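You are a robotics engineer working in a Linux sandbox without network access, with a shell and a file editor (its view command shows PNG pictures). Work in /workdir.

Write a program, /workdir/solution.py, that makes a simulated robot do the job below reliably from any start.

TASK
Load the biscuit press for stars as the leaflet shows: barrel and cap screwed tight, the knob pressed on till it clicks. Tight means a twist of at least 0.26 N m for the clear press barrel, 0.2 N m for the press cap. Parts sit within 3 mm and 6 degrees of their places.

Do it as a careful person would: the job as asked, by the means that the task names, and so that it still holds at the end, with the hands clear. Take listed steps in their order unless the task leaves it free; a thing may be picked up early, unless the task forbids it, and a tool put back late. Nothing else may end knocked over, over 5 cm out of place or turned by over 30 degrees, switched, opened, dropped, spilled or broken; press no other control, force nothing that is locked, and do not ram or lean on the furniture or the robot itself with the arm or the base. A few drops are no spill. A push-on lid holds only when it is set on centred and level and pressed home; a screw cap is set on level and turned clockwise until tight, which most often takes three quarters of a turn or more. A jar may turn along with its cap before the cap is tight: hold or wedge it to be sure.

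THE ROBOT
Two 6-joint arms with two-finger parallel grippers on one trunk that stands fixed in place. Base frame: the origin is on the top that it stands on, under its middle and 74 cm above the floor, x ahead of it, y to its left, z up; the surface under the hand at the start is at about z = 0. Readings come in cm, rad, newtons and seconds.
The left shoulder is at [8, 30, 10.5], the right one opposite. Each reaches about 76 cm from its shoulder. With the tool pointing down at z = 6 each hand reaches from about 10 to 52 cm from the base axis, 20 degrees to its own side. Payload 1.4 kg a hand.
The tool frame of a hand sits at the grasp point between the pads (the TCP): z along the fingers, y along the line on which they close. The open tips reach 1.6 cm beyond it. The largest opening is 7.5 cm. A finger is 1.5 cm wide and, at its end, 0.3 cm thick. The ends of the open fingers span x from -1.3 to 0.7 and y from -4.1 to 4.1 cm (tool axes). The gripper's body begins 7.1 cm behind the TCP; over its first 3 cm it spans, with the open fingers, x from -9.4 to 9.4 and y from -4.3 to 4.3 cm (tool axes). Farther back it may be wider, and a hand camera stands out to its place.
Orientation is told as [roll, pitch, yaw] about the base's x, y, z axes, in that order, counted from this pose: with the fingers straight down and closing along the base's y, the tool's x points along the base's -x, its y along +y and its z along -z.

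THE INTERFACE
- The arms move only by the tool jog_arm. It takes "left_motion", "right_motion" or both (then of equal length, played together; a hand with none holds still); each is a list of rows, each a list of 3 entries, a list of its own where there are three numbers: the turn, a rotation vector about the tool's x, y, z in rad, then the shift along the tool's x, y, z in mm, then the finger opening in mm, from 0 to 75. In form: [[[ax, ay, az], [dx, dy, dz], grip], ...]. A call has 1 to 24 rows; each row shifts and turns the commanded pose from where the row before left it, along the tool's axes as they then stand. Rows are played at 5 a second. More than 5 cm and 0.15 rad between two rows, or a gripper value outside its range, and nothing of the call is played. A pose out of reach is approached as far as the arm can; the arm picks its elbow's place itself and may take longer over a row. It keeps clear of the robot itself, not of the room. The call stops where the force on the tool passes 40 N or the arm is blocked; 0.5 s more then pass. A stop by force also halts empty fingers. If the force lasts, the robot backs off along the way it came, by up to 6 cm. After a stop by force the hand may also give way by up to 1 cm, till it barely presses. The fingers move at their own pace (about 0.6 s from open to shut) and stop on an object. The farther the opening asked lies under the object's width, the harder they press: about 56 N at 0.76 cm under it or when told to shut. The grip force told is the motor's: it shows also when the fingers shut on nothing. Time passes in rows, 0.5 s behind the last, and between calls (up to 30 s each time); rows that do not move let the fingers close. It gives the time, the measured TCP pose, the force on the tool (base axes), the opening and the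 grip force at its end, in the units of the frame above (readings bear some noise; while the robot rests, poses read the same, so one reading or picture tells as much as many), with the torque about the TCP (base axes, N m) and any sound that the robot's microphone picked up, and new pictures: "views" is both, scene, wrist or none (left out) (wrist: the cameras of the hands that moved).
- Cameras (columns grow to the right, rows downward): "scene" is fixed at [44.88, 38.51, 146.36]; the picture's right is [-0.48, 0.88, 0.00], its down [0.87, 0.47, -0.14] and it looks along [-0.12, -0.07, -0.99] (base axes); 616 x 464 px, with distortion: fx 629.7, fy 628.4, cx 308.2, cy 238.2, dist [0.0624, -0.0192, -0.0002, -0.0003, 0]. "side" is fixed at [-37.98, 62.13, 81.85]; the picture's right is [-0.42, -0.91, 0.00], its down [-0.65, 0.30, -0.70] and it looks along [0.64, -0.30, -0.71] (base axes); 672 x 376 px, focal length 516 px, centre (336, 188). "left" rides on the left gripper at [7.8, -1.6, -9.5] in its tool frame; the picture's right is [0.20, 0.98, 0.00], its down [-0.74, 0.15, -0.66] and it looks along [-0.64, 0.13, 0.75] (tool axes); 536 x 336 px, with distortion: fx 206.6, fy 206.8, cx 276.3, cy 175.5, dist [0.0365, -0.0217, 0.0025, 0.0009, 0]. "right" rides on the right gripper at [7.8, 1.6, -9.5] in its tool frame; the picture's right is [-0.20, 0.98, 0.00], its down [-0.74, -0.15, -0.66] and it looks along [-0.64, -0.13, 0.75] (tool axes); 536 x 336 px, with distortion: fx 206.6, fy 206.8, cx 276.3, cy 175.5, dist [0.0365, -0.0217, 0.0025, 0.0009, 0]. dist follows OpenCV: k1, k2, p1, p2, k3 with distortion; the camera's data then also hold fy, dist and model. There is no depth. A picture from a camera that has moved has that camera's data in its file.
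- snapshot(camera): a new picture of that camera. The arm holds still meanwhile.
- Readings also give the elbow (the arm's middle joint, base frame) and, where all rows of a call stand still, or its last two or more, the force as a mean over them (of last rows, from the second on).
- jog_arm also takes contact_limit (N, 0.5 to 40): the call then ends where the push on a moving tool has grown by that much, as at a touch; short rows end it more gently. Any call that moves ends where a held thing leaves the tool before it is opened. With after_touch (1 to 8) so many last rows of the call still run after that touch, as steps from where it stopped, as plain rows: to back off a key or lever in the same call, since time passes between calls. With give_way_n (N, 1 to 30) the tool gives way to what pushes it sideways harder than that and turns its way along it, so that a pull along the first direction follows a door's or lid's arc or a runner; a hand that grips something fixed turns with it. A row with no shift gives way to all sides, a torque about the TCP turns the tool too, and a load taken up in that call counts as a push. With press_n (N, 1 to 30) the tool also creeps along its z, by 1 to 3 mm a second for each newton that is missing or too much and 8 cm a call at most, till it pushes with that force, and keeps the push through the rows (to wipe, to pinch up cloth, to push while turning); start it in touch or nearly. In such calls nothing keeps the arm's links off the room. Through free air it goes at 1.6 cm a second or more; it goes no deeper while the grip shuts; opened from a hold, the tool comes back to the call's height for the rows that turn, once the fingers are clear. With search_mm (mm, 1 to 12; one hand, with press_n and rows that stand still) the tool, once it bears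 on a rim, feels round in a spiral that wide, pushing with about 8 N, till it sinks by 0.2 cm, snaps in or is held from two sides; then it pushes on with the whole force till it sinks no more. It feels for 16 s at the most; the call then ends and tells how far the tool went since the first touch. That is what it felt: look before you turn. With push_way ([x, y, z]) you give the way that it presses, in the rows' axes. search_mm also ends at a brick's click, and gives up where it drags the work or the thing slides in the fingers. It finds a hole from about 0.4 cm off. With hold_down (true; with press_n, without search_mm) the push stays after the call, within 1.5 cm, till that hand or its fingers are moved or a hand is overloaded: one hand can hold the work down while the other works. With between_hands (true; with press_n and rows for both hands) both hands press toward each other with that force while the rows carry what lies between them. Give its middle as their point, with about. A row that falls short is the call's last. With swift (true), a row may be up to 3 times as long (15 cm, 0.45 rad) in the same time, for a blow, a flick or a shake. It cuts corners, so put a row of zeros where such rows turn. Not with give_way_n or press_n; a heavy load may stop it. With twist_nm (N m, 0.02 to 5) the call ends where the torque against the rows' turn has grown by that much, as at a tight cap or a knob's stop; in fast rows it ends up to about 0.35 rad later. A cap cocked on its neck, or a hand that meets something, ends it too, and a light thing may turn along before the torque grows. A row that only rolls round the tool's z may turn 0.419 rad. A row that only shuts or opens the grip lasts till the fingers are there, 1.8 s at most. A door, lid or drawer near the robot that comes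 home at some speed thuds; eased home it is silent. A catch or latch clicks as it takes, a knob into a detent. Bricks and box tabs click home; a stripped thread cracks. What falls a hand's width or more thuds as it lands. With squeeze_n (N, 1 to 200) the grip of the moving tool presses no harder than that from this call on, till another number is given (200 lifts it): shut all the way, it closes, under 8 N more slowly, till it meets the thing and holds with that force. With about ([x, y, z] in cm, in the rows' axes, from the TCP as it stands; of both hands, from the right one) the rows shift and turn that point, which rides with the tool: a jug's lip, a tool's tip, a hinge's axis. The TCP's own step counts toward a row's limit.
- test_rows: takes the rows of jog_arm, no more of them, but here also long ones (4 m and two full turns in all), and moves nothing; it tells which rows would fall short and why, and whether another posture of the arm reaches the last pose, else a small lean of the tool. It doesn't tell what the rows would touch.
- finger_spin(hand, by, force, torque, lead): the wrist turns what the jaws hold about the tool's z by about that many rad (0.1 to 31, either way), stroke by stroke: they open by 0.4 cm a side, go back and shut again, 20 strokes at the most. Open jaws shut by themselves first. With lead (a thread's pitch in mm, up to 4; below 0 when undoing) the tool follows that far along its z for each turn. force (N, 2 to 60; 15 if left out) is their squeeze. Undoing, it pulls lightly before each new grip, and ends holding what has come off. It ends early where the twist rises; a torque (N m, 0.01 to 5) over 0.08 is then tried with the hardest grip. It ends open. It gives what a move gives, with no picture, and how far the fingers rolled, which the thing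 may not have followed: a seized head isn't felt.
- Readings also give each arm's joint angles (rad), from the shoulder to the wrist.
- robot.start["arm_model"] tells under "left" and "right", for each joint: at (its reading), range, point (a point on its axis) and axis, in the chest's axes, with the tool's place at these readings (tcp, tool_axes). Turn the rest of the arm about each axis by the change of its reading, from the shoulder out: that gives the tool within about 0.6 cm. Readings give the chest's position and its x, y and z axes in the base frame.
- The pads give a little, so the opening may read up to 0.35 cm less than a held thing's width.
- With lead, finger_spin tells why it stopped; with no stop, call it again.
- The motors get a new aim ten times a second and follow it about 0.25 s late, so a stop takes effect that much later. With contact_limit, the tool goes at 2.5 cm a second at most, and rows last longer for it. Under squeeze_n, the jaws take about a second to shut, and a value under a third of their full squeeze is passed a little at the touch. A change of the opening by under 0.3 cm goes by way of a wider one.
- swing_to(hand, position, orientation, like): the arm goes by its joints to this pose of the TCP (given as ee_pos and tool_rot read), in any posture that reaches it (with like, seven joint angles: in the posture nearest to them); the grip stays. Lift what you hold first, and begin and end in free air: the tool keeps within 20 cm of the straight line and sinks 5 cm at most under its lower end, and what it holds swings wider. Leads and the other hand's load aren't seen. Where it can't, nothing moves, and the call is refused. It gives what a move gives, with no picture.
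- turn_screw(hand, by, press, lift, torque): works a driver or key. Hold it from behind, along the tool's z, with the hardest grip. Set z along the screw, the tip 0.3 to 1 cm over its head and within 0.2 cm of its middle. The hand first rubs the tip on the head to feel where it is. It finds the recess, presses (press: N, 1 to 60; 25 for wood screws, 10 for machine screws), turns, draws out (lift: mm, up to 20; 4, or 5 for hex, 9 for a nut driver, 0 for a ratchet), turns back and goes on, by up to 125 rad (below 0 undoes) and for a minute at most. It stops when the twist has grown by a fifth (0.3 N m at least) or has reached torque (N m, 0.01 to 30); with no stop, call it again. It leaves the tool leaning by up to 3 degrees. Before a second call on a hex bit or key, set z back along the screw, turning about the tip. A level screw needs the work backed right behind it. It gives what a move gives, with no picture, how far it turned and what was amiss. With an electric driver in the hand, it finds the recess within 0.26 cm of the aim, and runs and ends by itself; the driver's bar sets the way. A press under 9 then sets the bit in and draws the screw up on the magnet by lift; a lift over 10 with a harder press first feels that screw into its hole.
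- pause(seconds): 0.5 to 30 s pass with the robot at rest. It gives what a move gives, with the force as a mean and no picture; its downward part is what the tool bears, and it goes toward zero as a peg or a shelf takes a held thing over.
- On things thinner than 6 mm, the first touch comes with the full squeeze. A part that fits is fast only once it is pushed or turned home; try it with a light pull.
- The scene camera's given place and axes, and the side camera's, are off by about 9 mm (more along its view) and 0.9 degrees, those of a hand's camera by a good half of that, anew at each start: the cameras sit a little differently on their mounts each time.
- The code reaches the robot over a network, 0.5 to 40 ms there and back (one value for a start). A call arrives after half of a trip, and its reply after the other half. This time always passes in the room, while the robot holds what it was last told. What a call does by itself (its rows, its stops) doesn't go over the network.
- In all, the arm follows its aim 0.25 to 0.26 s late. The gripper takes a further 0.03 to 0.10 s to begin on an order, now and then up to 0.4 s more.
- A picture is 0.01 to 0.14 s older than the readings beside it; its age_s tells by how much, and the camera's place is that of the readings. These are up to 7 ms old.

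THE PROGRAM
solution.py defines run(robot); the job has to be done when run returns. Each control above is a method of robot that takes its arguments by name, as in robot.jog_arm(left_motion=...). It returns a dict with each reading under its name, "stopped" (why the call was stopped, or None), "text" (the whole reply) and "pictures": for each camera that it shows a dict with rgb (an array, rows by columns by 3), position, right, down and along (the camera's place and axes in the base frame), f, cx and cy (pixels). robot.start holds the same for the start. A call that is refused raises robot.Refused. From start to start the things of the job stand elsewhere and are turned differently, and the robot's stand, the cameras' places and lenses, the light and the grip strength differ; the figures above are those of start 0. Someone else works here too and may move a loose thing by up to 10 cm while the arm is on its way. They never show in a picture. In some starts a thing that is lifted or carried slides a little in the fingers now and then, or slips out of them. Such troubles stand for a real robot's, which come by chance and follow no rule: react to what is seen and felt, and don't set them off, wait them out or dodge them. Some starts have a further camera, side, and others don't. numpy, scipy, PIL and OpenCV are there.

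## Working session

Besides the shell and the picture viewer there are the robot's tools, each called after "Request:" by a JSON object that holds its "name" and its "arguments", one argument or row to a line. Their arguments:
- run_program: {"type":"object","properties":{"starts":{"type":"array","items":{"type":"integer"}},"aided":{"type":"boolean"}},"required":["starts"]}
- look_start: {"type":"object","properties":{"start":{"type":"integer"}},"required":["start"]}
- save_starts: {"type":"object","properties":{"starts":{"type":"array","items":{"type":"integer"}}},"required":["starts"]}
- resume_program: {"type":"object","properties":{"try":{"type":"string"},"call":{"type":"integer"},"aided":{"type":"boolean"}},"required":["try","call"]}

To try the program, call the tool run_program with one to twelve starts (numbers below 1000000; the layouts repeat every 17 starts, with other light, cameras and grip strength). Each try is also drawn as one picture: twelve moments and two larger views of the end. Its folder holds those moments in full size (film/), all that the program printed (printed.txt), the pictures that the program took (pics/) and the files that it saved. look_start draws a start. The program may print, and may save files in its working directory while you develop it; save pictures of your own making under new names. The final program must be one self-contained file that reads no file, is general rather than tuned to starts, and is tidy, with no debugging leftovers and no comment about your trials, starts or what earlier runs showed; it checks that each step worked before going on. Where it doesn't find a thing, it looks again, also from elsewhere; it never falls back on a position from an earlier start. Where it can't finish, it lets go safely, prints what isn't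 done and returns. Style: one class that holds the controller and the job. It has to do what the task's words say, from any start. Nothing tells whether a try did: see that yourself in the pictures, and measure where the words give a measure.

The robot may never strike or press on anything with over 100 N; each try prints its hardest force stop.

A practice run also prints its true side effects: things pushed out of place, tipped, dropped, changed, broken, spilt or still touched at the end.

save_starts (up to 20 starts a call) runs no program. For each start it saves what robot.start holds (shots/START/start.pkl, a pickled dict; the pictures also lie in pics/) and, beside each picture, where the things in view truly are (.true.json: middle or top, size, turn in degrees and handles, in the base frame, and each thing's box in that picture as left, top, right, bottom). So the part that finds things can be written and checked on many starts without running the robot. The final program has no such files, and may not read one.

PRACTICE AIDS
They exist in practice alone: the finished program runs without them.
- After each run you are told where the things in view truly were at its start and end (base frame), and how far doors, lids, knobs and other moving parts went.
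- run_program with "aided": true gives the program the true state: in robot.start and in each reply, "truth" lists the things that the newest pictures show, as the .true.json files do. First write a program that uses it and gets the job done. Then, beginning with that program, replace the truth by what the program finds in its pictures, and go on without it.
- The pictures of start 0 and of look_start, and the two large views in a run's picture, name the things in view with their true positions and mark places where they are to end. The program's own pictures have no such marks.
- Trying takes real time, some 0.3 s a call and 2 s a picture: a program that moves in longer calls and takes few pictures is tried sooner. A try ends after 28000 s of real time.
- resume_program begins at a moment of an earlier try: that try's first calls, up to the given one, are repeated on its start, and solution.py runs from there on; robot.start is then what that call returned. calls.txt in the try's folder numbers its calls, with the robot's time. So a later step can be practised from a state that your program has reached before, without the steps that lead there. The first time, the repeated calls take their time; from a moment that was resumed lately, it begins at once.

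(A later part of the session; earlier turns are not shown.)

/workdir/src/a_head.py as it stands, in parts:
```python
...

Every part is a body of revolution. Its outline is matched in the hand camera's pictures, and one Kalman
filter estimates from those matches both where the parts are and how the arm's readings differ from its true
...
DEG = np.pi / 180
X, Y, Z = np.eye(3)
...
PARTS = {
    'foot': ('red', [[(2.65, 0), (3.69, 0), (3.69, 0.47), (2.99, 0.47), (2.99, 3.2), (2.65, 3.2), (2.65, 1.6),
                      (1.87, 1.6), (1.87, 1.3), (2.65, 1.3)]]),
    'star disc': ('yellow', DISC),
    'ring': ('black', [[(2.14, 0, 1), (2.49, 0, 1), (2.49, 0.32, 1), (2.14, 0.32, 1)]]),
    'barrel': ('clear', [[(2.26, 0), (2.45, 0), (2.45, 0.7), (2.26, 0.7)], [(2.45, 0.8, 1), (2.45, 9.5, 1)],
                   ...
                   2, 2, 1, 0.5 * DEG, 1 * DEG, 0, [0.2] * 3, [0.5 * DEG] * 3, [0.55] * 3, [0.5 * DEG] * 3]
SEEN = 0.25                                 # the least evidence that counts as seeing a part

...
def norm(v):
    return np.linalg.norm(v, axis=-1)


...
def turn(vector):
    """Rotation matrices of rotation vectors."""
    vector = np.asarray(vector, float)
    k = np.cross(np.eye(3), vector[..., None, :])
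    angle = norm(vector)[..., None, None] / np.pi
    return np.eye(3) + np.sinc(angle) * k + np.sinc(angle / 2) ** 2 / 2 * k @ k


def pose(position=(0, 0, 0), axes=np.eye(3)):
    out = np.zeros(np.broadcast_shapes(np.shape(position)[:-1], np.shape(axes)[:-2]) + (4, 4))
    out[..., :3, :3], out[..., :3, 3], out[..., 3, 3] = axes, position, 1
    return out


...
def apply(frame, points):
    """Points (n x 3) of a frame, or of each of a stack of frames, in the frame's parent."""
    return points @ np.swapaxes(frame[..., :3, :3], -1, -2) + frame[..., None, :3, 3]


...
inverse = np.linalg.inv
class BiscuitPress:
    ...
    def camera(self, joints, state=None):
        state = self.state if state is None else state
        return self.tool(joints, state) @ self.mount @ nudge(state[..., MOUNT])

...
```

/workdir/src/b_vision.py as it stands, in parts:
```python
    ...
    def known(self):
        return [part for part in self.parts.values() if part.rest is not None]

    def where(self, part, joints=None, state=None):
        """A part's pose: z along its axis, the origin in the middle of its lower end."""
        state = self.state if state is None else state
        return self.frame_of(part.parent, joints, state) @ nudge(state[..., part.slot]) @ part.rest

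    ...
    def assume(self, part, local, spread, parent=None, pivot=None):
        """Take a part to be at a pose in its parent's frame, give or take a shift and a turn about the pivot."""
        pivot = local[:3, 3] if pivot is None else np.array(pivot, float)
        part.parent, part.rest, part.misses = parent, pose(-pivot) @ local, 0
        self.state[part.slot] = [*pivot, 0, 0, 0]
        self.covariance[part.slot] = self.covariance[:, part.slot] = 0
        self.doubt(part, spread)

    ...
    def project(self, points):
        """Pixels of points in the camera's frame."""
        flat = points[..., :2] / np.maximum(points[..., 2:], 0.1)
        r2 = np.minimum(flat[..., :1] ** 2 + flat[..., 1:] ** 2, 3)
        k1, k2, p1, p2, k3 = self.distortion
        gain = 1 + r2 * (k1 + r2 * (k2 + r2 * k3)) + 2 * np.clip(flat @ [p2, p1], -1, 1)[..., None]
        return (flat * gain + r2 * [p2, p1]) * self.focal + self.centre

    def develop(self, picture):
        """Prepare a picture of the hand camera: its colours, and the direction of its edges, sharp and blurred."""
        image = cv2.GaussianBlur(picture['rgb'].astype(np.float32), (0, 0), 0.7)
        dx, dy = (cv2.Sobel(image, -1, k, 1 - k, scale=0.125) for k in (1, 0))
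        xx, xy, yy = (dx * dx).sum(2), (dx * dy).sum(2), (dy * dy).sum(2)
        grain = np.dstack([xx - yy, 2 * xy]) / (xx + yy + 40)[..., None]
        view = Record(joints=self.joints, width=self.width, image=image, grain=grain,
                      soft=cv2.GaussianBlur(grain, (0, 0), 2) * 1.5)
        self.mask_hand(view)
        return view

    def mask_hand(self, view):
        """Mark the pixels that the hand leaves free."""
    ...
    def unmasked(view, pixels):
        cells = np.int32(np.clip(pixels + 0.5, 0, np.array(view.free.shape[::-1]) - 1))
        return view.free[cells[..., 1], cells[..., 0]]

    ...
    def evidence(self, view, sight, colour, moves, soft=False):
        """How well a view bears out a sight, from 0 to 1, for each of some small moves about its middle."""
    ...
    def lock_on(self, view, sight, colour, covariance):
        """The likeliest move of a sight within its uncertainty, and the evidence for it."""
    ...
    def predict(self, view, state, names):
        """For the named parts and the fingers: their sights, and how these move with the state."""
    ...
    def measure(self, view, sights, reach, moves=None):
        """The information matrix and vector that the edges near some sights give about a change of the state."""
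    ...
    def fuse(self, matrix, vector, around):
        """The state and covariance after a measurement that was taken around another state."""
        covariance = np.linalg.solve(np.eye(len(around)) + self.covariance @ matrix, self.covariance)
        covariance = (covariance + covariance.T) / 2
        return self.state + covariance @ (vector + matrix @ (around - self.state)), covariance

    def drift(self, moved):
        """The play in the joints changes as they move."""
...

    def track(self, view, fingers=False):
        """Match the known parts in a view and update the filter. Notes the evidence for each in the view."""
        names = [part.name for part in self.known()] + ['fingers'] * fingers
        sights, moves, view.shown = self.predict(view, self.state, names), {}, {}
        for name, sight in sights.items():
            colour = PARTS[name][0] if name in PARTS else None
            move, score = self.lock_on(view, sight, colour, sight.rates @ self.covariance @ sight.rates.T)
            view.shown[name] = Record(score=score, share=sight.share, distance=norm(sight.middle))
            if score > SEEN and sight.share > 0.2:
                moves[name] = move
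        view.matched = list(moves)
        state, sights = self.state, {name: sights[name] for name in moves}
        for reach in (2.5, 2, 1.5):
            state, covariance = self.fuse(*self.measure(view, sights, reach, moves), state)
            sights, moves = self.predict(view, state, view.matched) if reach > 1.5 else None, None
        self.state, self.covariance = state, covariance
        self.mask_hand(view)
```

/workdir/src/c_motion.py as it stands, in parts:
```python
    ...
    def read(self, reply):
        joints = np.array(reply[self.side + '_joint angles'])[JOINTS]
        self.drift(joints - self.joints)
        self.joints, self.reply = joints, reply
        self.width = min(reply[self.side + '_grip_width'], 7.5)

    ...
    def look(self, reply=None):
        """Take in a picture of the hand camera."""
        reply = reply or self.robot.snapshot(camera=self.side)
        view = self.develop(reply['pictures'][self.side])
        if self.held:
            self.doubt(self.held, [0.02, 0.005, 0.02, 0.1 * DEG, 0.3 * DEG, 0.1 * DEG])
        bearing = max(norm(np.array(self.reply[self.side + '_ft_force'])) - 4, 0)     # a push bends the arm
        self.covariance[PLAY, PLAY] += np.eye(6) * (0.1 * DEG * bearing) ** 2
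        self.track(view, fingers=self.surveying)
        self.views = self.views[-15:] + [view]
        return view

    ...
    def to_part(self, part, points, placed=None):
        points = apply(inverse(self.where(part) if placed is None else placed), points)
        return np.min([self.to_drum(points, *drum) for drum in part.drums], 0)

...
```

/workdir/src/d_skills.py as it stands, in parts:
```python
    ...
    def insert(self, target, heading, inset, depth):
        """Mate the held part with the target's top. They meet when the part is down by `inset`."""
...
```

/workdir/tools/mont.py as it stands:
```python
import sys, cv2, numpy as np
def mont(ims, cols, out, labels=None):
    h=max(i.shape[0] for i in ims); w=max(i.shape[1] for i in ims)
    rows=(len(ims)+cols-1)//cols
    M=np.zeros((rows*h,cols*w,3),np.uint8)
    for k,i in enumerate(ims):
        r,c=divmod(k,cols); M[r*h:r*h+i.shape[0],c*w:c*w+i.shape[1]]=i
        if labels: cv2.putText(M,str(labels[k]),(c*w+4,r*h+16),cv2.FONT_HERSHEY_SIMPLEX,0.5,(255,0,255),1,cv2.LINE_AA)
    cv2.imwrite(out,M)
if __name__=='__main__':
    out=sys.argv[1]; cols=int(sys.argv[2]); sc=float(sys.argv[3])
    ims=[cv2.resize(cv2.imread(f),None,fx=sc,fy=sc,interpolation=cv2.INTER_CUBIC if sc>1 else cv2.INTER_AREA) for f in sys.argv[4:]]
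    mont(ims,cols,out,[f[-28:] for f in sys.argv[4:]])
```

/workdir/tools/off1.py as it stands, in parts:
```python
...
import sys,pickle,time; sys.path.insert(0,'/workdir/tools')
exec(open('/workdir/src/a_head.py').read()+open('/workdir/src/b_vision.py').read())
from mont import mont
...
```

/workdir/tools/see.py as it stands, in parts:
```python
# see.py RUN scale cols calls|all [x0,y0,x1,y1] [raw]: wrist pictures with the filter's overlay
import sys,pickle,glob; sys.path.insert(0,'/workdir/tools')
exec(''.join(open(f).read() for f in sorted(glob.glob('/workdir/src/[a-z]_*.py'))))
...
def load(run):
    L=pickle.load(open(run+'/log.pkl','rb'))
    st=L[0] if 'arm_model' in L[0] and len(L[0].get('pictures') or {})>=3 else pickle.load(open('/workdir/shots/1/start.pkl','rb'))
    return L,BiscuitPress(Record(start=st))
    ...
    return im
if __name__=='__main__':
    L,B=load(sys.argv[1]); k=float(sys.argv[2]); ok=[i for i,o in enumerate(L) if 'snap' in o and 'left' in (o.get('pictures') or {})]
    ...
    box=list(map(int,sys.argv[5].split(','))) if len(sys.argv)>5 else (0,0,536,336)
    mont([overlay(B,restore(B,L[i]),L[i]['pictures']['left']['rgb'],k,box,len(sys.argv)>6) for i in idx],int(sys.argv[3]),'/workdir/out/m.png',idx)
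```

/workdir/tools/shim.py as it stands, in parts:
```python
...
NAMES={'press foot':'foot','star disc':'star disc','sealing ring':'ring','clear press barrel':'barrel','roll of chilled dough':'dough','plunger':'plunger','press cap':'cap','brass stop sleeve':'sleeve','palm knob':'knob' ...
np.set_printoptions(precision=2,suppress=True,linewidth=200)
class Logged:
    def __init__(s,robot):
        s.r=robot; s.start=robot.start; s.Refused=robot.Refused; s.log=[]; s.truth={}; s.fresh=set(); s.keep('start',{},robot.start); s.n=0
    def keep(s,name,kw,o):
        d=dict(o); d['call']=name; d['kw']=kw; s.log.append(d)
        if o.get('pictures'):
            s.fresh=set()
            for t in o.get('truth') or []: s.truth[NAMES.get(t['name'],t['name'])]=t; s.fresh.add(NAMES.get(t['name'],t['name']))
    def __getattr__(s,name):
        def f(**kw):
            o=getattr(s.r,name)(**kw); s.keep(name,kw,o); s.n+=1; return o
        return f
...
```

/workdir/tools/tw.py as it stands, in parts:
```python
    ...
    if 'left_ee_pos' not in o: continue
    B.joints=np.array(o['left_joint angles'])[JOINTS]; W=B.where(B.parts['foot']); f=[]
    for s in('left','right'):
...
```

Request:
{"name": "run_program", "arguments": {
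  "starts": [17,18,20,21,22,23,24,25,26,27,28,29],
  "aided": true
}}

```text
start 17: the program ran to its end; ended at 21 s after 11 calls; force stops 0; side effects: none; picture: runs/021_start17/film.png
truly, at the start (base frame, cm): press foot middle [26.4, 36.1, 1.6], turned 14.0 degrees; star disc middle [47.5, 19.7, 2.0], turned 177.0 degrees; sealing ring middle [48.4, 34.5, 2.0], turned 177.0 degrees; roll of chilled dough middle [34.8, 15.5, 4.5], turned -32.0 degrees; plunger middle [27.8, 16.4, 5.0], turned 177.0 degrees; brass stop sleeve middle [10.4, 14.2, 1.1], turned -22.0 degrees; clear press barrel middle [-5.9, 12.7, 2.5], turned 130.0 degrees; press cap middle [37.8, 39.5, 1.4], turned 106.0 degrees; palm knob middle [20.7, 12.6, 1.7], turned 85.0 degrees; clover disc middle [47.9, 27.1, 2.0], turned 177.0 degrees; disc rest middle [47.7, 23.4, 0.9], turned 87.0 degrees; ribbon disc middle [47.1, 12.3, 2.0], turned 177.0 degrees; dough dish middle [58.0, 15.5, 0.5], turned -180.0 degrees; leaflet middle [27.4, -7.1, 13.3], turned 177.0 degrees
truly, at the end (base frame, cm): press foot middle [26.4, 36.1, 1.6], turned 14.0 degrees; star disc middle [47.5, 19.7, 2.0], turned 177.0 degrees; sealing ring middle [48.4, 34.5, 2.0], turned 177.0 degrees; roll of chilled dough middle [34.8, 15.5, 4.5], turned -32.0 degrees; plunger middle [27.8, 16.4, 5.0], turned 177.0 degrees; brass stop sleeve middle [10.4, 14.2, 1.1], turned -22.0 degrees; clear press barrel middle [-5.9, 12.7, 2.5], turned 130.0 degrees; press cap middle [37.8, 39.5, 1.4], turned 106.0 degrees; palm knob middle [20.7, 12.6, 1.7], turned 85.0 degrees; leaflet middle [27.4, -7.1, 13.3], turned 177.0 degrees; copper kettle middle [-28.0, 6.5, 4.5], turned -165.0 degrees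; ribbon disc middle [47.1, 12.3, 2.0], turned 177.0 degrees; disc rest middle [47.7, 23.4, 0.9], turned 87.0 degrees; clover disc middle [47.9, 27.1, 2.0], turned 177.0 degrees

start 18: the program ran to its end; ended at 21 s after 11 calls; force stops 0; side effects: none; picture: runs/021_start18/film.png
truly, at the start (base frame, cm): press foot middle [36.0, 27.3, 1.6], turned -130.0 degrees; star disc middle [50.0, 19.6, 2.0], turned 178.0 degrees; sealing ring middle [50.5, 34.3, 2.0], turned 178.0 degrees; roll of chilled dough middle [66.8, 1.9, 4.5], turned -164.0 degrees; plunger middle [24.8, 30.7, 5.0], turned -170.0 degrees; brass stop sleeve middle [33.3, 35.7, 1.1], turned -46.0 degrees; clear press barrel middle [21.7, 22.5, 5.5], turned -151.0 degrees; press cap middle [33.5, 8.9, 1.4], turned 53.0 degrees; palm knob middle [12.4, 18.6, 1.7], turned -52.0 degrees; clover disc middle [50.3, 26.9, 2.0], turned 178.0 degrees; disc rest middle [50.2, 23.3, 0.9], turned 88.0 degrees; leaflet middle [39.8, -13.1, 13.3], turned -168.0 degrees; ribbon disc middle [49.8, 12.2, 2.0], turned 178.0 degrees; dough dish middle [63.0, 15.5, 0.5], turned -180.0 degrees
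truly, at the end (base frame, cm): press foot middle [36.0, 27.3, 1.6], turned -130.0 degrees; star disc middle [50.0, 19.6, 2.0], turned 178.0 degrees; sealing ring middle [50.5, 34.3, 2.0], turned 178.0 degrees; roll of chilled dough middle [66.8, 1.9, 4.5], turned -164.0 degrees; plunger middle [24.8, 30.7, 5.0], turned -170.0 degrees; brass stop sleeve middle [33.3, 35.7, 1.1], turned -46.0 degrees; clear press barrel middle [21.7, 22.5, 5.5], turned -151.0 degrees; press cap middle [33.5, 8.9, 1.4], turned 53.0 degrees; palm knob middle [12.4, 18.6, 1.7], turned -52.0 degrees; leaflet middle [39.8, -13.1, 13.3], turned -168.0 degrees; copper kettle middle [-23.0, 6.5, 4.5], turned -165.0 degrees; ribbon disc middle [49.8, 12.2, 2.0], turned 178.0 degrees; disc rest middle [50.2, 23.3, 0.9], turned 88.0 degrees; clover disc middle [50.3, 26.9, 2.0], turned 178.0 degrees

start 20: the program ran to its end; ended at 21 s after 11 calls; force stops 0; side effects: none; picture: runs/021_start20/film.png
truly, at the start (base frame, cm): press foot middle [30.0, 12.9, 1.6], turned -160.0 degrees; star disc middle [50.6, 18.0, 2.0], turned 175.0 degrees; sealing ring middle [51.9, 32.7, 2.0], turned 175.0 degrees; roll of chilled dough middle [60.0, 32.7, 4.5], turned 75.0 degrees; plunger middle [18.0, 36.5, 5.0], turned 176.0 degrees; brass stop sleeve middle [15.1, 22.8, 1.1], turned -166.0 degrees; clear press barrel middle [35.5, 30.4, 5.5], turned -6.0 degrees; press cap middle [7.6, 16.1, 1.4], turned 8.0 degrees; palm knob middle [21.6, 28.2, 1.7], turned -177.0 degrees; clover disc middle [51.2, 25.4, 2.0], turned 175.0 degrees; disc rest middle [50.9, 21.7, 0.9], turned 85.0 degrees; leaflet middle [44.6, -9.7, 13.3], turned -170.0 degrees; ribbon disc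 middle [49.9, 10.6, 2.0], turned 175.0 degrees; dough dish middle [63.0, 15.5, 0.5], turned -180.0 degrees
truly, at the end (base frame, cm): press foot middle [30.0, 12.9, 1.6], turned -160.0 degrees; star disc middle [50.6, 18.0, 2.0], turned 175.0 degrees; sealing ring middle [51.9, 32.7, 2.0], turned 175.0 degrees; roll of chilled dough middle [60.0, 32.7, 4.5], turned 75.0 degrees; plunger middle [18.0, 36.5, 5.0], turned 176.0 degrees; brass stop sleeve middle [15.1, 22.8, 1.1], turned -166.0 degrees; clear press barrel middle [35.5, 30.4, 5.5], turned -6.0 degrees; press cap middle [7.6, 16.1, 1.4], turned 8.0 degrees; palm knob middle [21.6, 28.2, 1.7], turned -177.0 degrees; leaflet middle [44.6, -9.7, 13.3], turned -170.0 degrees; copper kettle middle [-23.0, 6.5, 4.5], turned -165.0 degrees; ribbon disc middle [49.9, 10.6, 2.0], turned 175.0 degrees; disc rest middle [50.9, 21.7, 0.9], turned 85.0 degrees; clover disc middle [51.2, 25.4, 2.0], turned 175.0 degrees

start 21: the program ran to its end; ended at 20 s after 11 calls; force stops 0; side effects: none; picture: runs/021_start21/film.png
truly, at the start (base frame, cm): press foot middle [20.4, 35.2, 1.6], turned 88.0 degrees; star disc middle [51.9, 19.1, 2.0], turned 176.0 degrees; sealing ring middle [53.0, 33.9, 2.0], turned 176.0 degrees; roll of chilled dough middle [41.5, 16.5, 4.5], turned -117.0 degrees; plunger middle [42.2, 24.7, 5.0], turned 39.0 degrees; brass stop sleeve middle [32.8, 6.6, 1.1], turned 170.0 degrees; clear press barrel middle [27.0, 13.2, 5.5], turned 164.0 degrees; press cap middle [26.8, 24.5, 1.4], turned 2.0 degrees; palm knob middle [11.4, 11.5, 1.7], turned 38.0 degrees; clover disc middle [52.5, 26.5, 2.0], turned 176.0 degrees; disc rest middle [52.2,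 22.8, 0.9], turned 86.0 degrees; leaflet middle [32.9, -9.0, 13.3], turned 177.0 degrees; ribbon disc middle [51.4, 11.8, 2.0], turned 176.0 degrees; dough dish middle [63.0, 15.5, 0.5], turned -180.0 degrees
truly, at the end (base frame, cm): press foot middle [20.4, 35.2, 1.6], turned 88.0 degrees; star disc middle [51.9, 19.1, 2.0], turned 176.0 degrees; sealing ring middle [53.0, 33.9, 2.0], turned 176.0 degrees; roll of chilled dough middle [41.5, 16.5, 4.5], turned -117.0 degrees; plunger middle [42.2, 24.7, 5.0], turned 39.0 degrees; brass stop sleeve middle [32.8, 6.6, 1.1], turned 170.0 degrees; clear press barrel middle [27.0, 13.2, 5.5], turned 164.0 degrees; press cap middle [26.8, 24.5, 1.4], turned 2.0 degrees; palm knob middle [11.4, 11.5, 1.7], turned 38.0 degrees; leaflet middle [32.9, -9.0, 13.3], turned 177.0 degrees; copper kettle middle [-23.0, 6.5, 4.5], turned -165.0 degrees; ribbon disc middle [51.4, 11.8, 2.0], turned 176.0 degrees

start 22: the program ran to its end; ended at 21 s after 11 calls; force stops 0; side effects: none; picture: runs/021_start22/film.png
truly, at the start (base frame, cm): press foot middle [29.1, 37.6, 1.6], turned -19.0 degrees; star disc middle [46.4, 20.7, 2.0], turned 179.0 degrees; sealing ring middle [46.5, 35.5, 2.0], turned 179.0 degrees; roll of chilled dough middle [36.1, 19.5, 4.5], turned -67.0 degrees; plunger middle [18.9, 38.1, 5.0], turned 103.0 degrees; brass stop sleeve middle [18.8, 2.3, 1.1], turned 173.0 degrees; clear press barrel middle [33.2, 27.1, 5.5], turned 100.0 degrees; press cap middle [6.1, 12.2, 1.4], turned 85.0 degrees; palm knob middle [26.3, 27.6, 1.7], turned -11.0 degrees; clover disc middle [46.4, 28.1, 2.0], turned 179.0 degrees; disc rest middle [46.4, 24.4, 0.9], turned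 89.0 degrees; ribbon disc middle [46.3, 13.3, 2.0], turned 179.0 degrees; leaflet middle [45.1, -7.1, 13.3], turned -175.0 degrees; dough dish middle [63.0, 15.5, 0.5], turned -180.0 degrees
truly, at the end (base frame, cm): press foot middle [29.1, 37.6, 1.6], turned -19.0 degrees; star disc middle [46.4, 20.7, 2.0], turned 179.0 degrees; sealing ring middle [46.5, 35.5, 2.0], turned 179.0 degrees; roll of chilled dough middle [36.1, 19.5, 4.5], turned -67.0 degrees; plunger middle [18.9, 38.1, 5.0], turned 103.0 degrees; brass stop sleeve middle [18.8, 2.3, 1.1], turned 173.0 degrees; clear press barrel middle [33.2, 27.1, 5.5], turned 100.0 degrees; press cap middle [6.1, 12.2, 1.4], turned 85.0 degrees; palm knob middle [26.3, 27.6, 1.7], turned -11.0 degrees; leaflet middle [45.1, -7.1, 13.3], turned -175.0 degrees; copper kettle middle [-23.0, 6.5, 4.5], turned -165.0 degrees; ribbon disc middle [46.3, 13.3, 2.0], turned 179.0 degrees; disc rest middle [46.4, 24.4, 0.9], turned 89.0 degrees; clover disc middle [46.4, 28.1, 2.0], turned 179.0 degrees

start 23: the program ran to its end; ended at 21 s after 11 calls; force stops 0; side effects: none; picture: runs/021_start23/film.png
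truly, at the start (base frame, cm): press foot middle [38.4, 34.1, 1.6], turned 83.0 degrees; star disc middle [50.9, 20.1, 2.0], turned -180.0 degrees; sealing ring middle [50.9, 34.9, 2.0], turned -180.0 degrees; roll of chilled dough middle [61.4, 25.9, 4.5], turned 16.0 degrees; plunger middle [13.6, 8.2, 5.0], turned 148.0 degrees; brass stop sleeve middle [11.7, 17.6, 1.1], turned 157.0 degrees; clear press barrel middle [28.7, 28.1, 5.5], turned 30.0 degrees; press cap middle [26.7, 14.3, 1.4], turned 159.0 degrees; palm knob middle [42.4, 17.7, 1.7], turned 78.0 degrees; clover disc middle [50.9, 27.5, 2.0], turned -180.0 degrees; disc rest middle [50.9, 23.8, 0.9], turned 90.0 degrees; leaflet middle [45.6, -11.4, 13.3], turned -170.0 degrees; ribbon disc middle [50.9, 12.7, 2.0], turned -180.0 degrees; dough dish middle [63.0, 15.5, 0.5], turned -180.0 degrees
truly, at the end (base frame, cm): press foot middle [38.4, 34.1, 1.6], turned 83.0 degrees; star disc middle [50.9, 20.1, 2.0], turned -180.0 degrees; sealing ring middle [50.9, 34.9, 2.0], turned -180.0 degrees; roll of chilled dough middle [61.4, 25.9, 4.5], turned 16.0 degrees; plunger middle [13.6, 8.2, 5.0], turned 148.0 degrees; brass stop sleeve middle [11.7, 17.6, 1.1], turned 157.0 degrees; clear press barrel middle [28.7, 28.1, 5.5], turned 30.0 degrees; press cap middle [26.7, 14.3, 1.4], turned 159.0 degrees; palm knob middle [42.4, 17.7, 1.7], turned 78.0 degrees; leaflet middle [45.6, -11.4, 13.3], turned -170.0 degrees; copper kettle middle [-23.0, 6.5, 4.5], turned -165.0 degrees; ribbon disc middle [50.9, 12.7, 2.0], turned -180.0 degrees; disc rest middle [50.9, 23.8, 0.9], turned 90.0 degrees; clover disc middle [50.9, 27.5, 2.0], turned -180.0 degrees

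start 24: the program ran to its end; ended at 21 s after 11 calls; force stops 0; side effects: none; picture: runs/021_start24/film.png
truly, at the start (base frame, cm): press foot middle [60.4, 31.2, 1.6], turned -154.0 degrees; star disc middle [47.2, 17.9, 2.0], turned 179.0 degrees; sealing ring middle [47.6, 32.7, 2.0], turned 179.0 degrees; roll of chilled dough middle [58.9, 1.6, 4.5], turned -88.0 degrees; plunger middle [32.4, 20.4, 5.0], turned -56.0 degrees; brass stop sleeve middle [31.4, 26.6, 1.1], turned -21.0 degrees; clear press barrel middle [26.2, 3.1, 5.5], turned -21.0 degrees; press cap middle [23.4, 30.7, 1.4], turned 152.0 degrees; palm knob middle [24.2, 21.1, 1.7], turned -82.0 degrees; clover disc middle [47.4, 25.3, 2.0], turned 179.0 degrees; leaflet middle [39.0, -16.0, 13.3], turned 169.0 degrees; disc rest middle [47.3, 21.6, 0.9], turned 89.0 degrees; ribbon disc middle [47.0, 10.5, 2.0], turned 179.0 degrees; dough dish middle [58.0, 10.5, 0.5], turned -180.0 degrees
truly, at the end (base frame, cm): press foot middle [60.4, 31.2, 1.6], turned -154.0 degrees; star disc middle [47.2, 17.9, 2.0], turned 179.0 degrees; sealing ring middle [47.6, 32.7, 2.0], turned 179.0 degrees; roll of chilled dough middle [58.9, 1.6, 4.5], turned -88.0 degrees; plunger middle [32.4, 20.4, 5.0], turned -56.0 degrees; brass stop sleeve middle [31.4, 26.6, 1.1], turned -21.0 degrees; clear press barrel middle [26.2, 3.1, 5.5], turned -21.0 degrees; press cap middle [23.4, 30.7, 1.4], turned 152.0 degrees; palm knob middle [24.2, 21.1, 1.7], turned -82.0 degrees; leaflet middle [39.0, -16.0, 13.3], turned 169.0 degrees; copper kettle middle [-28.0, 1.5, 4.5], turned -165.0 degrees; ribbon disc middle [47.0, 10.5, 2.0], turned 179.0 degrees; disc rest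 middle [47.3, 21.6, 0.9], turned 89.0 degrees; clover disc middle [47.4, 25.3, 2.0], turned 179.0 degrees

start 25: the program ran to its end; ended at 21 s after 11 calls; force stops 0; side effects: none; picture: runs/021_start25/film.png
truly, at the start (base frame, cm): press foot middle [30.6, 37.3, 1.6], turned -10.0 degrees; star disc middle [52.2, 16.1, 2.0], turned -179.0 degrees; sealing ring middle [52.0, 30.9, 2.0], turned -179.0 degrees; roll of chilled dough middle [42.0, 27.5, 4.5], turned 69.0 degrees; plunger middle [33.6, 15.5, 5.0], turned -92.0 degrees; brass stop sleeve middle [38.0, 33.5, 1.1], turned -52.0 degrees; clear press barrel middle [23.1, 24.0, 5.5], turned -167.0 degrees; press cap middle [33.7, 24.1, 1.4], turned -173.0 degrees; palm knob middle [22.2, 34.0, 1.7], turned -81.0 degrees; clover disc middle [52.1, 23.5, 2.0], turned -179.0 degrees; disc rest middle [52.1, 19.8, 0.9], turned 91.0 degrees; leaflet middle [43.0, -10.6, 13.3], turned 167.0 degrees; ribbon disc middle [52.3, 8.7, 2.0], turned -179.0 degrees; dough dish middle [63.0, 15.5, 0.5], turned -180.0 degrees
truly, at the end (base frame, cm): press foot middle [30.6, 37.3, 1.6], turned -10.0 degrees; star disc middle [52.2, 16.1, 2.0], turned -179.0 degrees; sealing ring middle [52.0, 30.9, 2.0], turned -179.0 degrees; roll of chilled dough middle [42.0, 27.5, 4.5], turned 69.0 degrees; plunger middle [33.6, 15.5, 5.0], turned -92.0 degrees; brass stop sleeve middle [38.0, 33.5, 1.1], turned -52.0 degrees; clear press barrel middle [23.1, 24.0, 5.5], turned -167.0 degrees; press cap middle [33.7, 24.1, 1.4], turned -173.0 degrees; palm knob middle [22.2, 34.0, 1.7], turned -81.0 degrees; leaflet middle [43.0, -10.6, 13.3], turned 167.0 degrees; copper kettle middle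 [-23.0, 6.5, 4.5], turned -165.0 degrees; ribbon disc middle [52.3, 8.7, 2.0], turned -179.0 degrees; disc rest middle [52.1, 19.8, 0.9], turned 91.0 degrees; clover disc middle [52.1, 23.5, 2.0], turned -179.0 degrees

start 26: the program ran to its end; ended at 21 s after 11 calls; force stops 0; side effects: none; picture: runs/021_start26/film.png
truly, at the start (base frame, cm): press foot middle [27.3, 24.8, 1.6], turned -68.0 degrees; star disc middle [52.8, 18.3, 2.0], turned 180.0 degrees; sealing ring middle [52.8, 33.1, 2.0], turned 180.0 degrees; roll of chilled dough middle [42.9, 20.1, 4.5], turned 152.0 degrees; plunger middle [32.6, 11.1, 5.0], turned -121.0 degrees; brass stop sleeve middle [41.0, 11.2, 1.1], turned -69.0 degrees; clear press barrel middle [16.4, 23.6, 5.5], turned -30.0 degrees; press cap middle [32.0, 37.5, 1.4], turned 70.0 degrees; palm knob middle [3.8, 10.9, 1.7], turned -104.0 degrees; clover disc middle [52.8, 25.7, 2.0], turned 180.0 degrees; disc rest middle [52.8, 22.0, 0.9], turned 90.0 degrees; leaflet middle [42.8, -7.3, 13.3], turned 173.0 degrees; ribbon disc middle [52.8, 10.9, 2.0], turned 180.0 degrees; dough dish middle [63.0, 15.5, 0.5], turned 180.0 degrees
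truly, at the end (base frame, cm): press foot middle [27.3, 24.8, 1.6], turned -68.0 degrees; star disc middle [52.8, 18.3, 2.0], turned 180.0 degrees; sealing ring middle [52.8, 33.1, 2.0], turned 180.0 degrees; roll of chilled dough middle [42.9, 20.1, 4.5], turned 152.0 degrees; plunger middle [32.6, 11.1, 5.0], turned -121.0 degrees; brass stop sleeve middle [41.0, 11.2, 1.1], turned -69.0 degrees; clear press barrel middle [16.4, 23.6, 5.5], turned -30.0 degrees; press cap middle [32.0, 37.5, 1.4], turned 70.0 degrees; palm knob middle [3.8, 10.9, 1.7], turned -104.0 degrees; leaflet middle [42.8, -7.3, 13.3], turned 173.0 degrees; copper kettle middle [-23.0, 6.5, 4.5], turned -165.0 degrees; ribbon disc middle [52.8, 10.9, 2.0], turned 180.0 degrees; disc rest middle [52.8, 22.0, 0.9], turned 90.0 degrees; clover disc middle [52.8, 25.7, 2.0], turned 180.0 degrees

start 27: the program ran to its end; ended at 21 s after 11 calls; force stops 0; side effects: none; picture: runs/021_start27/film.png
truly, at the start (base frame, cm): press foot middle [16.8, 6.5, 1.6], turned -36.0 degrees; star disc middle [46.1, 15.1, 2.0], turned -177.0 degrees; sealing ring middle [45.2, 29.9, 2.0], turned -177.0 degrees; roll of chilled dough middle [58.1, 34.2, 4.5], turned -30.0 degrees; plunger middle [34.1, 5.9, 5.0], turned 38.0 degrees; brass stop sleeve middle [11.8, 15.4, 1.1], turned 116.0 degrees; clear press barrel middle [34.4, 17.5, 5.5], turned 173.0 degrees; press cap middle [31.3, 29.8, 1.4], turned -64.0 degrees; palm knob middle [21.2, 34.1, 1.7], turned 30.0 degrees; clover disc middle [45.6, 22.5, 2.0], turned -177.0 degrees; disc rest middle [45.9, 18.8, 0.9], turned 93.0 degrees; leaflet middle [35.6, -13.1, 13.3], turned 177.0 degrees; ribbon disc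 middle [46.5, 7.7, 2.0], turned -177.0 degrees; dough dish middle [63.0, 15.5, 0.5], turned -180.0 degrees
truly, at the end (base frame, cm): press foot middle [16.8, 6.5, 1.6], turned -36.0 degrees; star disc middle [46.1, 15.1, 2.0], turned -177.0 degrees; sealing ring middle [45.2, 29.9, 2.0], turned -177.0 degrees; roll of chilled dough middle [58.1, 34.2, 4.5], turned -30.0 degrees; plunger middle [34.1, 5.9, 5.0], turned 38.0 degrees; brass stop sleeve middle [11.8, 15.4, 1.1], turned 116.0 degrees; clear press barrel middle [34.4, 17.5, 5.5], turned 173.0 degrees; press cap middle [31.3, 29.8, 1.4], turned -64.0 degrees; palm knob middle [21.2, 34.1, 1.7], turned 30.0 degrees; leaflet middle [35.6, -13.1, 13.3], turned 177.0 degrees; copper kettle middle [-23.0, 6.5, 4.5], turned -165.0 degrees; clover disc middle [45.6, 22.5, 2.0], turned -177.0 degrees; ribbon disc middle [46.5, 7.7, 2.0], turned -177.0 degrees; disc rest middle [45.9, 18.8, 0.9], turned 93.0 degrees

start 28: the program ran to its end; ended at 20 s after 11 calls; force stops 0; side effects: none; picture: runs/021_start28/film.png
truly, at the start (base frame, cm): press foot middle [10.8, 8.9, 1.6], turned 20.0 degrees; star disc middle [52.5, 16.8, 2.0], turned -174.0 degrees; sealing ring middle [51.0, 31.6, 2.0], turned -174.0 degrees; roll of chilled dough middle [62.4, 25.7, 4.5], turned 77.0 degrees; plunger middle [42.2, 25.0, 5.0], turned 47.0 degrees; brass stop sleeve middle [21.8, -0.6, 1.1], turned -58.0 degrees; clear press barrel middle [39.8, 33.9, 5.5], turned -173.0 degrees; press cap middle [28.9, 31.4, 1.4], turned -73.0 degrees; palm knob middle [20.6, 35.1, 1.7], turned 22.0 degrees; clover disc middle [51.8, 24.2, 2.0], turned -174.0 degrees; disc rest middle [52.2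, 20.5, 0.9], turned 96.0 degrees; leaflet middle [48.9, -6.8, 13.3], turned 179.0 degrees; ribbon disc middle [53.3, 9.5, 2.0], turned -174.0 degrees; dough dish middle [63.0, 15.5, 0.5], turned -180.0 degrees
truly, at the end (base frame, cm): press foot middle [10.8, 8.9, 1.6], turned 20.0 degrees; star disc middle [52.5, 16.8, 2.0], turned -174.0 degrees; sealing ring middle [51.0, 31.6, 2.0], turned -174.0 degrees; roll of chilled dough middle [62.4, 25.7, 4.5], turned 77.0 degrees; plunger middle [42.2, 25.0, 5.0], turned 47.0 degrees; brass stop sleeve middle [21.8, -0.6, 1.1], turned -58.0 degrees; clear press barrel middle [39.8, 33.9, 5.5], turned -173.0 degrees; press cap middle [28.9, 31.4, 1.4], turned -73.0 degrees; palm knob middle [20.6, 35.1, 1.7], turned 22.0 degrees; leaflet middle [48.9, -6.8, 13.3], turned 179.0 degrees; copper kettle middle [-23.0, 6.5, 4.5], turned -165.0 degrees; ribbon disc middle [53.3, 9.5, 2.0], turned -174.0 degrees

start 29: the program ran to its end; ended at 20 s after 11 calls; force stops 0; side effects: none; picture: runs/021_start29/film.png
truly, at the start (base frame, cm): press foot middle [28.3, 36.1, 1.6], turned -152.0 degrees; star disc middle [52.6, 19.9, 2.0], turned -178.0 degrees; sealing ring middle [52.2, 34.7, 2.0], turned -178.0 degrees; roll of chilled dough middle [38.6, 6.7, 4.5], turned 25.0 degrees; plunger middle [19.3, 17.5, 5.0], turned 19.0 degrees; brass stop sleeve middle [43.3, 20.1, 1.1], turned 159.0 degrees; clear press barrel middle [29.8, 19.0, 5.5], turned 101.0 degrees; press cap middle [42.1, 36.1, 1.4], turned -44.0 degrees; palm knob middle [37.0, 22.3, 1.7], turned -93.0 degrees; clover disc middle [52.4, 27.3, 2.0], turned -178.0 degrees; disc rest middle [52.5, 23.6, 0.9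], turned 92.0 degrees; leaflet middle [42.3, -10.6, 13.3], turned -180.0 degrees; ribbon disc middle [52.8, 12.5, 2.0], turned -178.0 degrees; dough dish middle [63.0, 15.5, 0.5], turned -180.0 degrees
truly, at the end (base frame, cm): press foot middle [28.3, 36.1, 1.6], turned -152.0 degrees; star disc middle [52.6, 19.9, 2.0], turned -178.0 degrees; sealing ring middle [52.2, 34.7, 2.0], turned -178.0 degrees; roll of chilled dough middle [38.6, 6.7, 4.5], turned 25.0 degrees; plunger middle [19.3, 17.5, 5.0], turned 19.0 degrees; brass stop sleeve middle [43.3, 20.1, 1.1], turned 159.0 degrees; clear press barrel middle [29.8, 19.0, 5.5], turned 101.0 degrees; press cap middle [42.1, 36.1, 1.4], turned -44.0 degrees; palm knob middle [37.0, 22.3, 1.7], turned -93.0 degrees; leaflet middle [42.3, -10.6, 13.3], turned -180.0 degrees; copper kettle middle [-23.0, 6.5, 4.5], turned -165.0 degrees
```

```bash
cd /workdir; python3 - <<'EOF'
p='src/b_vision.py'; s=open(p).read()
s=s.replace('''        view = Record(joints=self.joints, width=self.width, image=image, grain=grain,
                      soft=cv2.GaussianBlur(grain, (0, 0), 2) * 1.5)
''','''        crest = (xx + yy) / (cv2.dilate(xx + yy, np.ones((3, 3))) + 1e-3)
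        view = Record(joints=self.joints, width=self.width, image=image, grain=grain * np.minimum(1.25 * crest, 1)[..., None],
                      soft=cv2.GaussianBlur(grain, (0, 0), 2) * 1.5, shown={})
''')
a=s.index("    def track(")
s=s[:a]+'''    def track(self, view, names):
        """Match some parts, or the fingers, in a view and update the filter. Notes the evidence for each in the view."""
        sights, moves = self.predict(view, self.state, names), {}
        for name, sight in sights.items():
            colour = PARTS[name][0] if name in PARTS else None
            move, score = self.lock_on(view, sight, colour, sight.rates @ self.covariance @ sight.rates.T)
            view.shown[name] = Record(score=score, share=sight.share, distance=norm(sight.middle))
            if score > SEEN and sight.share > 0.2:
                moves[name] = move
        view.matched = list(moves)
        state, sights = self.state, {name: sights[name] for name in moves}
        for reach in (2.5, 2, 1.5):
            state, covariance = self.fuse(*self.measure(view, sights, reach, moves), state)
            sights, moves = self.predict(view, state, view.matched) if reach > 1.5 else None, None
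        self.state, self.covariance = state, covariance
        self.mask_hand(view)

    # ------------------------------------------------------------------ finding things

    @staticmethod
    def lying(part):
        """A part's pose on its side, its top towards x and its middle over the origin."""
        tilts, (r, z) = np.arange(55, 125, 0.25) * DEG, part.rims[:2, :, None]
        heights = (r * np.sin(tilts) - (z - part.height / 2) * np.cos(tilts)).max(0)
        return pose(Z * heights.min(), turn(Y * tilts[heights.argmin()])) @ pose(-Z * part.height / 2)

    def scan(self, part, attitude, views, area):
        """For each place of the table's grid: how much the views suggest that the part is there in an attitude."""
        steps = (np.arange(CELL) - (CELL - 1) / 2) * GRID
        offsets = np.stack(np.meshgrid(steps, steps, 0, indexing='ij'), -1).reshape(-1, 3)
        cells = np.argwhere(area.reshape(len(area) // CELL, CELL, -1, CELL).any((1, 3))) * CELL
        placed = pose(TABLE[cells[:, 0], cells[:, 1]] - offsets[0]) @ attitude
        maps = np.zeros((len(views) + 2, *area.shape), np.float32)
        for view, scores in zip(views, maps):
            back = inverse(self.camera(view.joints))
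            moves = np.c_[offsets @ back[:3, :3].T, 0 * offsets]
            middles = apply(back @ placed, Z[None] * part.height / 2)
            pixels = self.project(middles + moves[:, :3])
            tinted = self.unmasked(view, pixels) & (middles[..., 2] > 4) & (norm(middles) < FAR)
            for (i, j), seen, usable in zip(cells, back @ placed, tinted.any(1)):
                sight = usable and self.sight(part, seen, view)
                if usable and sight.share > 0.3 and len(sight.points) >= 8:
                    score = self.evidence(view, sight, part.colour, moves, soft=True) * self.worth(sight)
                    scores[i:i + CELL, j:j + CELL] = score.reshape(CELL, CELL)
            scores[:] = 0.7 * cv2.dilate(scores, np.ones((3, 3))) + 0.3 * scores
        return np.sort(maps, 0)[-3:].sum(0) * area

    @staticmethod
    def worth(sight):
        """How much a sight counts: less where it is far off or partly hidden."""
        return min(1, sight.share + 0.2) * min(1, (30 / norm(sight.middle)) ** 0.5)

    def adopt(self, part, placed, views):
        """Take a part to be near a pose, match it in the views, and return how well they bear it out."""
        self.assume(part, placed, np.array([0.8, 0.8, 0.02, 0, 0, 0.12 * (placed[2, 2] < 0.9)]),
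                    pivot=apply(placed, Z[None] * part.height / 2)[0])
        sights = [(self.predict(view, self.state, [part.name]).get(part.name), view) for view in views]
        sights = [(self.worth(sight) ** 3, view) for sight, view in sights
                  if sight and sight.share > 0.3 and norm(sight.middle) < FAR]
        total = np.array([0, 0.2])
        for worth, view in sorted(sights, key=lambda pair: -pair[0])[:5]:
            self.drift(np.full(6, 0.5))
            self.track(view, [part.name])
            total += worth * np.array([view.shown[part.name].score, 1])
        return total[0] / total[1]

    def vacant(self, part, level):
        """The places of the table's grid that are in reach and that nothing else takes up."""
        places = TABLE + Z * (level + 0.2)
        area = (np.abs(norm(TABLE - self.base) - 39) < 31) & (norm(TABLE) > 6)
        for other in self.known():
            if other is not part and other.parent is None:
                area &= self.to_part(other, places) > 0.7 * part.radius
        return area

    def find(self, part, views, attitudes, area):
        """Search the views for a part. Returns the evidence for the best find, and takes it up if that suffices."""
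        maps = np.array([self.scan(part, attitude, views, area) for attitude in attitudes])
        saved, finds = (self.state, self.covariance), []
        while len(finds) < 4 and maps.max() > max([0.1] + [0.6 * find[1] for find in finds]):
            k, i, j = np.unravel_index(maps.argmax(), maps.shape)
            placed = pose(TABLE[i, j]) @ attitudes[k]
            self.state, self.covariance = (np.copy(array) for array in saved)
            finds.append((self.adopt(part, placed, views), maps.max(), self.state, self.covariance, part.rest))
            maps[:, norm(TABLE - TABLE[i, j]) < 2] = 0
        self.finds = finds
        score, _, self.state, self.covariance, part.rest = max(finds + [(FOUND, 0, *saved, None)], key=lambda find: find[0])
        return part.rest is not None
'''
open(p,'w').write(s)
p='src/c_motion.py'; s=open(p).read()
s=s.replace("self.track(view, fingers=self.surveying)","self.track(view, [part.name for part in self.known()] + ['fingers'] * self.surveying)")
open(p,'w').write(s)
p='src/a_head.py'; s=open(p).read()
s=s.replace('''SEEN = 0.25 ''','''GRID, CELL, FAR, FOUND = 0.4, 12, 60, 0.25
TABLE = np.stack(np.meshgrid(np.arange(20 * CELL) * GRID - 18, np.arange(12 * CELL) * GRID - 12, 0, indexing='ij'), -1)[:, :, 0]
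SEEN = 0.25 ''')
open(p,'w').write(s)
EOF
cat > tools/fnd.py <<'EOF'
import sys,pickle,glob,time; sys.path.insert(0,'/workdir/tools')
from see import *
exec(open('/workdir/tools/shim.py').read().split('class Logged')[0])
def replay(run):
    L,B=load(run); T={}
    for o in L[:12]:
        if 'left_joint angles' in o: B.read(o)
        if 'snap' in o: B.look(o)
        for t in (o.get('truth') or []) if o.get('pictures') else []: T[NAMES.get(t['name'],t['name'])]=t
    B.surveying=False
    return L,B,T
if __name__=='__main__':
  for run in sys.argv[1:]:
    L,B,T=replay(run); t0=time.time(); out=run[-7:]
    for n in ('clover disc','ribbon disc','star disc','ring','foot','cap','dough','knob','sleeve','barrel','plunger'):
        p=B.parts[n]; level=1.8*(p.height<1)
        ok=B.find(p,B.views,[pose(Z*level)],B.vacant(p,level))
        sc=sorted([f[0] for f in B.finds])[::-1]+[0,0]
        e=norm(apply(B.where(p),Z[None]*p.height/2)[0]-T[n]['centre']) if ok else -1
        out+=f" {n[:3]} {sc[0]*100:2.0f}/{sc[1]*100:2.0f} {e:.1f}"
    print(out,'max %.2f'%max(norm(apply(B.where(p),Z[None]*p.height/2)[0]-T[p.name]['centre']) for p in B.known()),round(time.time()-t0),flush=True)
EOF
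cat > par.sh <<'EOF'
#!/bin/bash
# par.sh script args... : two at a time
s=$1; shift; printf '%s\n' "$@" | OMP_NUM_THREADS=1 OPENBLAS_NUM_THREADS=1 xargs -P2 -n1 python3 $s 2>&1
EOF
chmod +x par.sh; ./par.sh tools/fnd.py runs/021_* runs/018_start2
```

```text
start18 clo 66/66 0.8 rib 71/ 0 0.9 sta 73/63 14.5 rin 15/14 -1.0 foo 61/ 0 0.2 cap 77/ 0 0.3 dou 75/74 0.5 kno 66/37 0.2 sle 74/ 0 0.2 bar 51/ 0 0.2 plu 61/ 0 0.2 max 14.80 22
start17 clo 67/ 0 0.7 rib 71/ 0 0.5 sta 72/69 0.6 rin 63/ 0 0.5 foo 63/ 0 0.5 cap 73/ 0 0.3 dou 73/68 0.2 kno 67/39 0.2 sle 64/ 0 0.1 bar 20/19 -1.0 plu 55/ 0 0.2 max 0.60 24
start20 clo 64/ 0 1.0 rib 67/ 0 1.3 sta 70/63 1.0 rin 63/ 0 0.3 foo 64/ 0 0.6 cap 70/ 0 0.6 dou 77/ 0 0.4 kno 68/36 0.5 sle 65/ 0 0.6 bar 47/ 0 0.1 plu 16/16 -1.0 max 1.06 22
start21 clo 62/ 0 0.6 rib 62/ 0 0.9 sta 69/54 0.8 rin 59/ 0 0.2 foo 49/18 0.5 cap 75/ 0 0.2 dou 73/ 0 0.2 kno 69/35 0.3 sle 28/20 0.3 bar 51/ 0 0.1 plu 41/ 0 0.2 max 0.82 24
start22 clo 66/ 0 0.6 rib 72/ 0 0.7 sta 76/70 14.6 rin 14/14 -1.0 foo 56/ 0 0.5 cap 65/ 0 0.2 dou 71/ 0 0.3 kno 66/40 0.3 sle 59/ 0 0.5 bar 44/ 0 0.2 plu 19/18 -1.0 max 14.78 24
start23 clo 65/ 0 0.8 rib 74/ 0 1.0 sta 67/66 0.9 rin 59/ 0 0.5 foo 65/ 0 0.3 cap 75/ 0 0.2 dou 78/ 0 0.5 kno 78/35 0.4 sle 72/ 0 0.2 bar 48/ 0 0.2 plu 61/ 0 0.3 max 0.80 23
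start24 clo 68/ 0 0.6 rib 67/ 0 0.8 sta 72/58 0.7 rin 67/ 0 0.3 foo 60/ 0 0.6 cap 73/ 0 0.2 dou 74/73 0.7 kno 63/28 0.3 sle 65/ 0 0.3 bar 47/ 0 0.3 plu 54/ 0 0.4 max 0.89 25
start25 clo 67/ 0 1.1 rib 73/ 0 1.3 sta 73/63 1.1 rin 64/ 0 0.4 foo 56/ 0 0.2 cap 62/ 0 0.3 dou 76/ 0 0.2 kno 78/37 0.3 sle 70/ 0 0.1 bar 47/ 0 0.4 plu 55/ 0 0.4 max 1.11 25
start26 clo 67/65 0.9 rib 71/ 0 1.1 sta 66/58 14.3 rin 21/18 -1.0 foo 60/ 0 0.6 cap 73/ 0 0.4 dou 78/ 0 0.4 kno 47/40 0.2 sle 74/ 0 0.5 bar 39/24 0.3 plu 56/ 0 0.4 max 14.54 22
start27 clo 69/ 0 0.4 rib 72/ 0 1.0 sta 70/64 14.6 rin 19/16 -1.0 foo 58/ 0 0.2 cap 72/ 0 0.2 dou 77/77 0.3 kno 75/31 0.2 sle 56/ 0 0.1 bar 45/ 0 0.2 plu 55/ 0 0.4 max 14.71 23
start28 clo 67/65 0.4 rib 69/ 0 0.7 sta 74/69 0.7 rin 66/ 0 0.4 foo 56/ 0 0.3 cap 74/ 0 0.1 dou 76/75 0.4 kno 65/39 0.1 sle 57/ 0 0.5 bar 50/ 0 0.1 plu 57/ 0 0.1 max 0.58 26
start29 clo 63/ 0 0.8 rib 71/ 0 0.9 sta 69/57 0.8 rin 60/30 0.4 foo 58/ 0 0.2 cap 73/ 0 0.2 dou 69/ 0 0.2 kno 72/42 0.2 sle 73/ 0 0.2 bar 51/ 0 0.0 plu 52/ 0 0.1 max 0.85 25
_start2 clo 62/ 0 0.1 rib 70/ 0 0.7 sta 66/61 14.6 rin 19/15 -1.0 foo 68/ 0 0.1 cap 67/ 0 0.2 dou 65/64 0.5 kno 53/35 0.3 sle 67/ 0 0.1 bar 49/ 0 0.2 plu 35/ 0 0.1 max 14.78 21
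```

```bash
cd /workdir; python3 - <<'EOF'
import sys; sys.path.insert(0,'/workdir/tools')
from fnd import *
ims=[];lab=[]
for run,n in (('runs/021_start20','plunger'),('runs/021_start22','plunger'),('runs/021_start21','sleeve')):
    L,B,T=replay(run); c=np.array(T[n]['centre']); k=0
    for i,(v,o) in enumerate(zip(B.views,[o for o in L if 'snap' in o])):
        P=apply(inverse(B.camera(v.joints)),c[None]); u=B.project(P)[0]
        if P[0,2]>2 and -20<u[0]<556 and -30<u[1]<260 and k<4:
            im=o['pictures']['left']['rgb'][...,::-1].copy(); cv2.circle(im,tuple(map(int,u)),25,(255,0,255),1); ims.append(cv2.resize(im,None,fx=.6,fy=.6)); lab.append(f'{run[-2:]} {i}'); k+=1
mont(ims,4,'out/m.png',lab)
EOF
```

```text
(no output)
```

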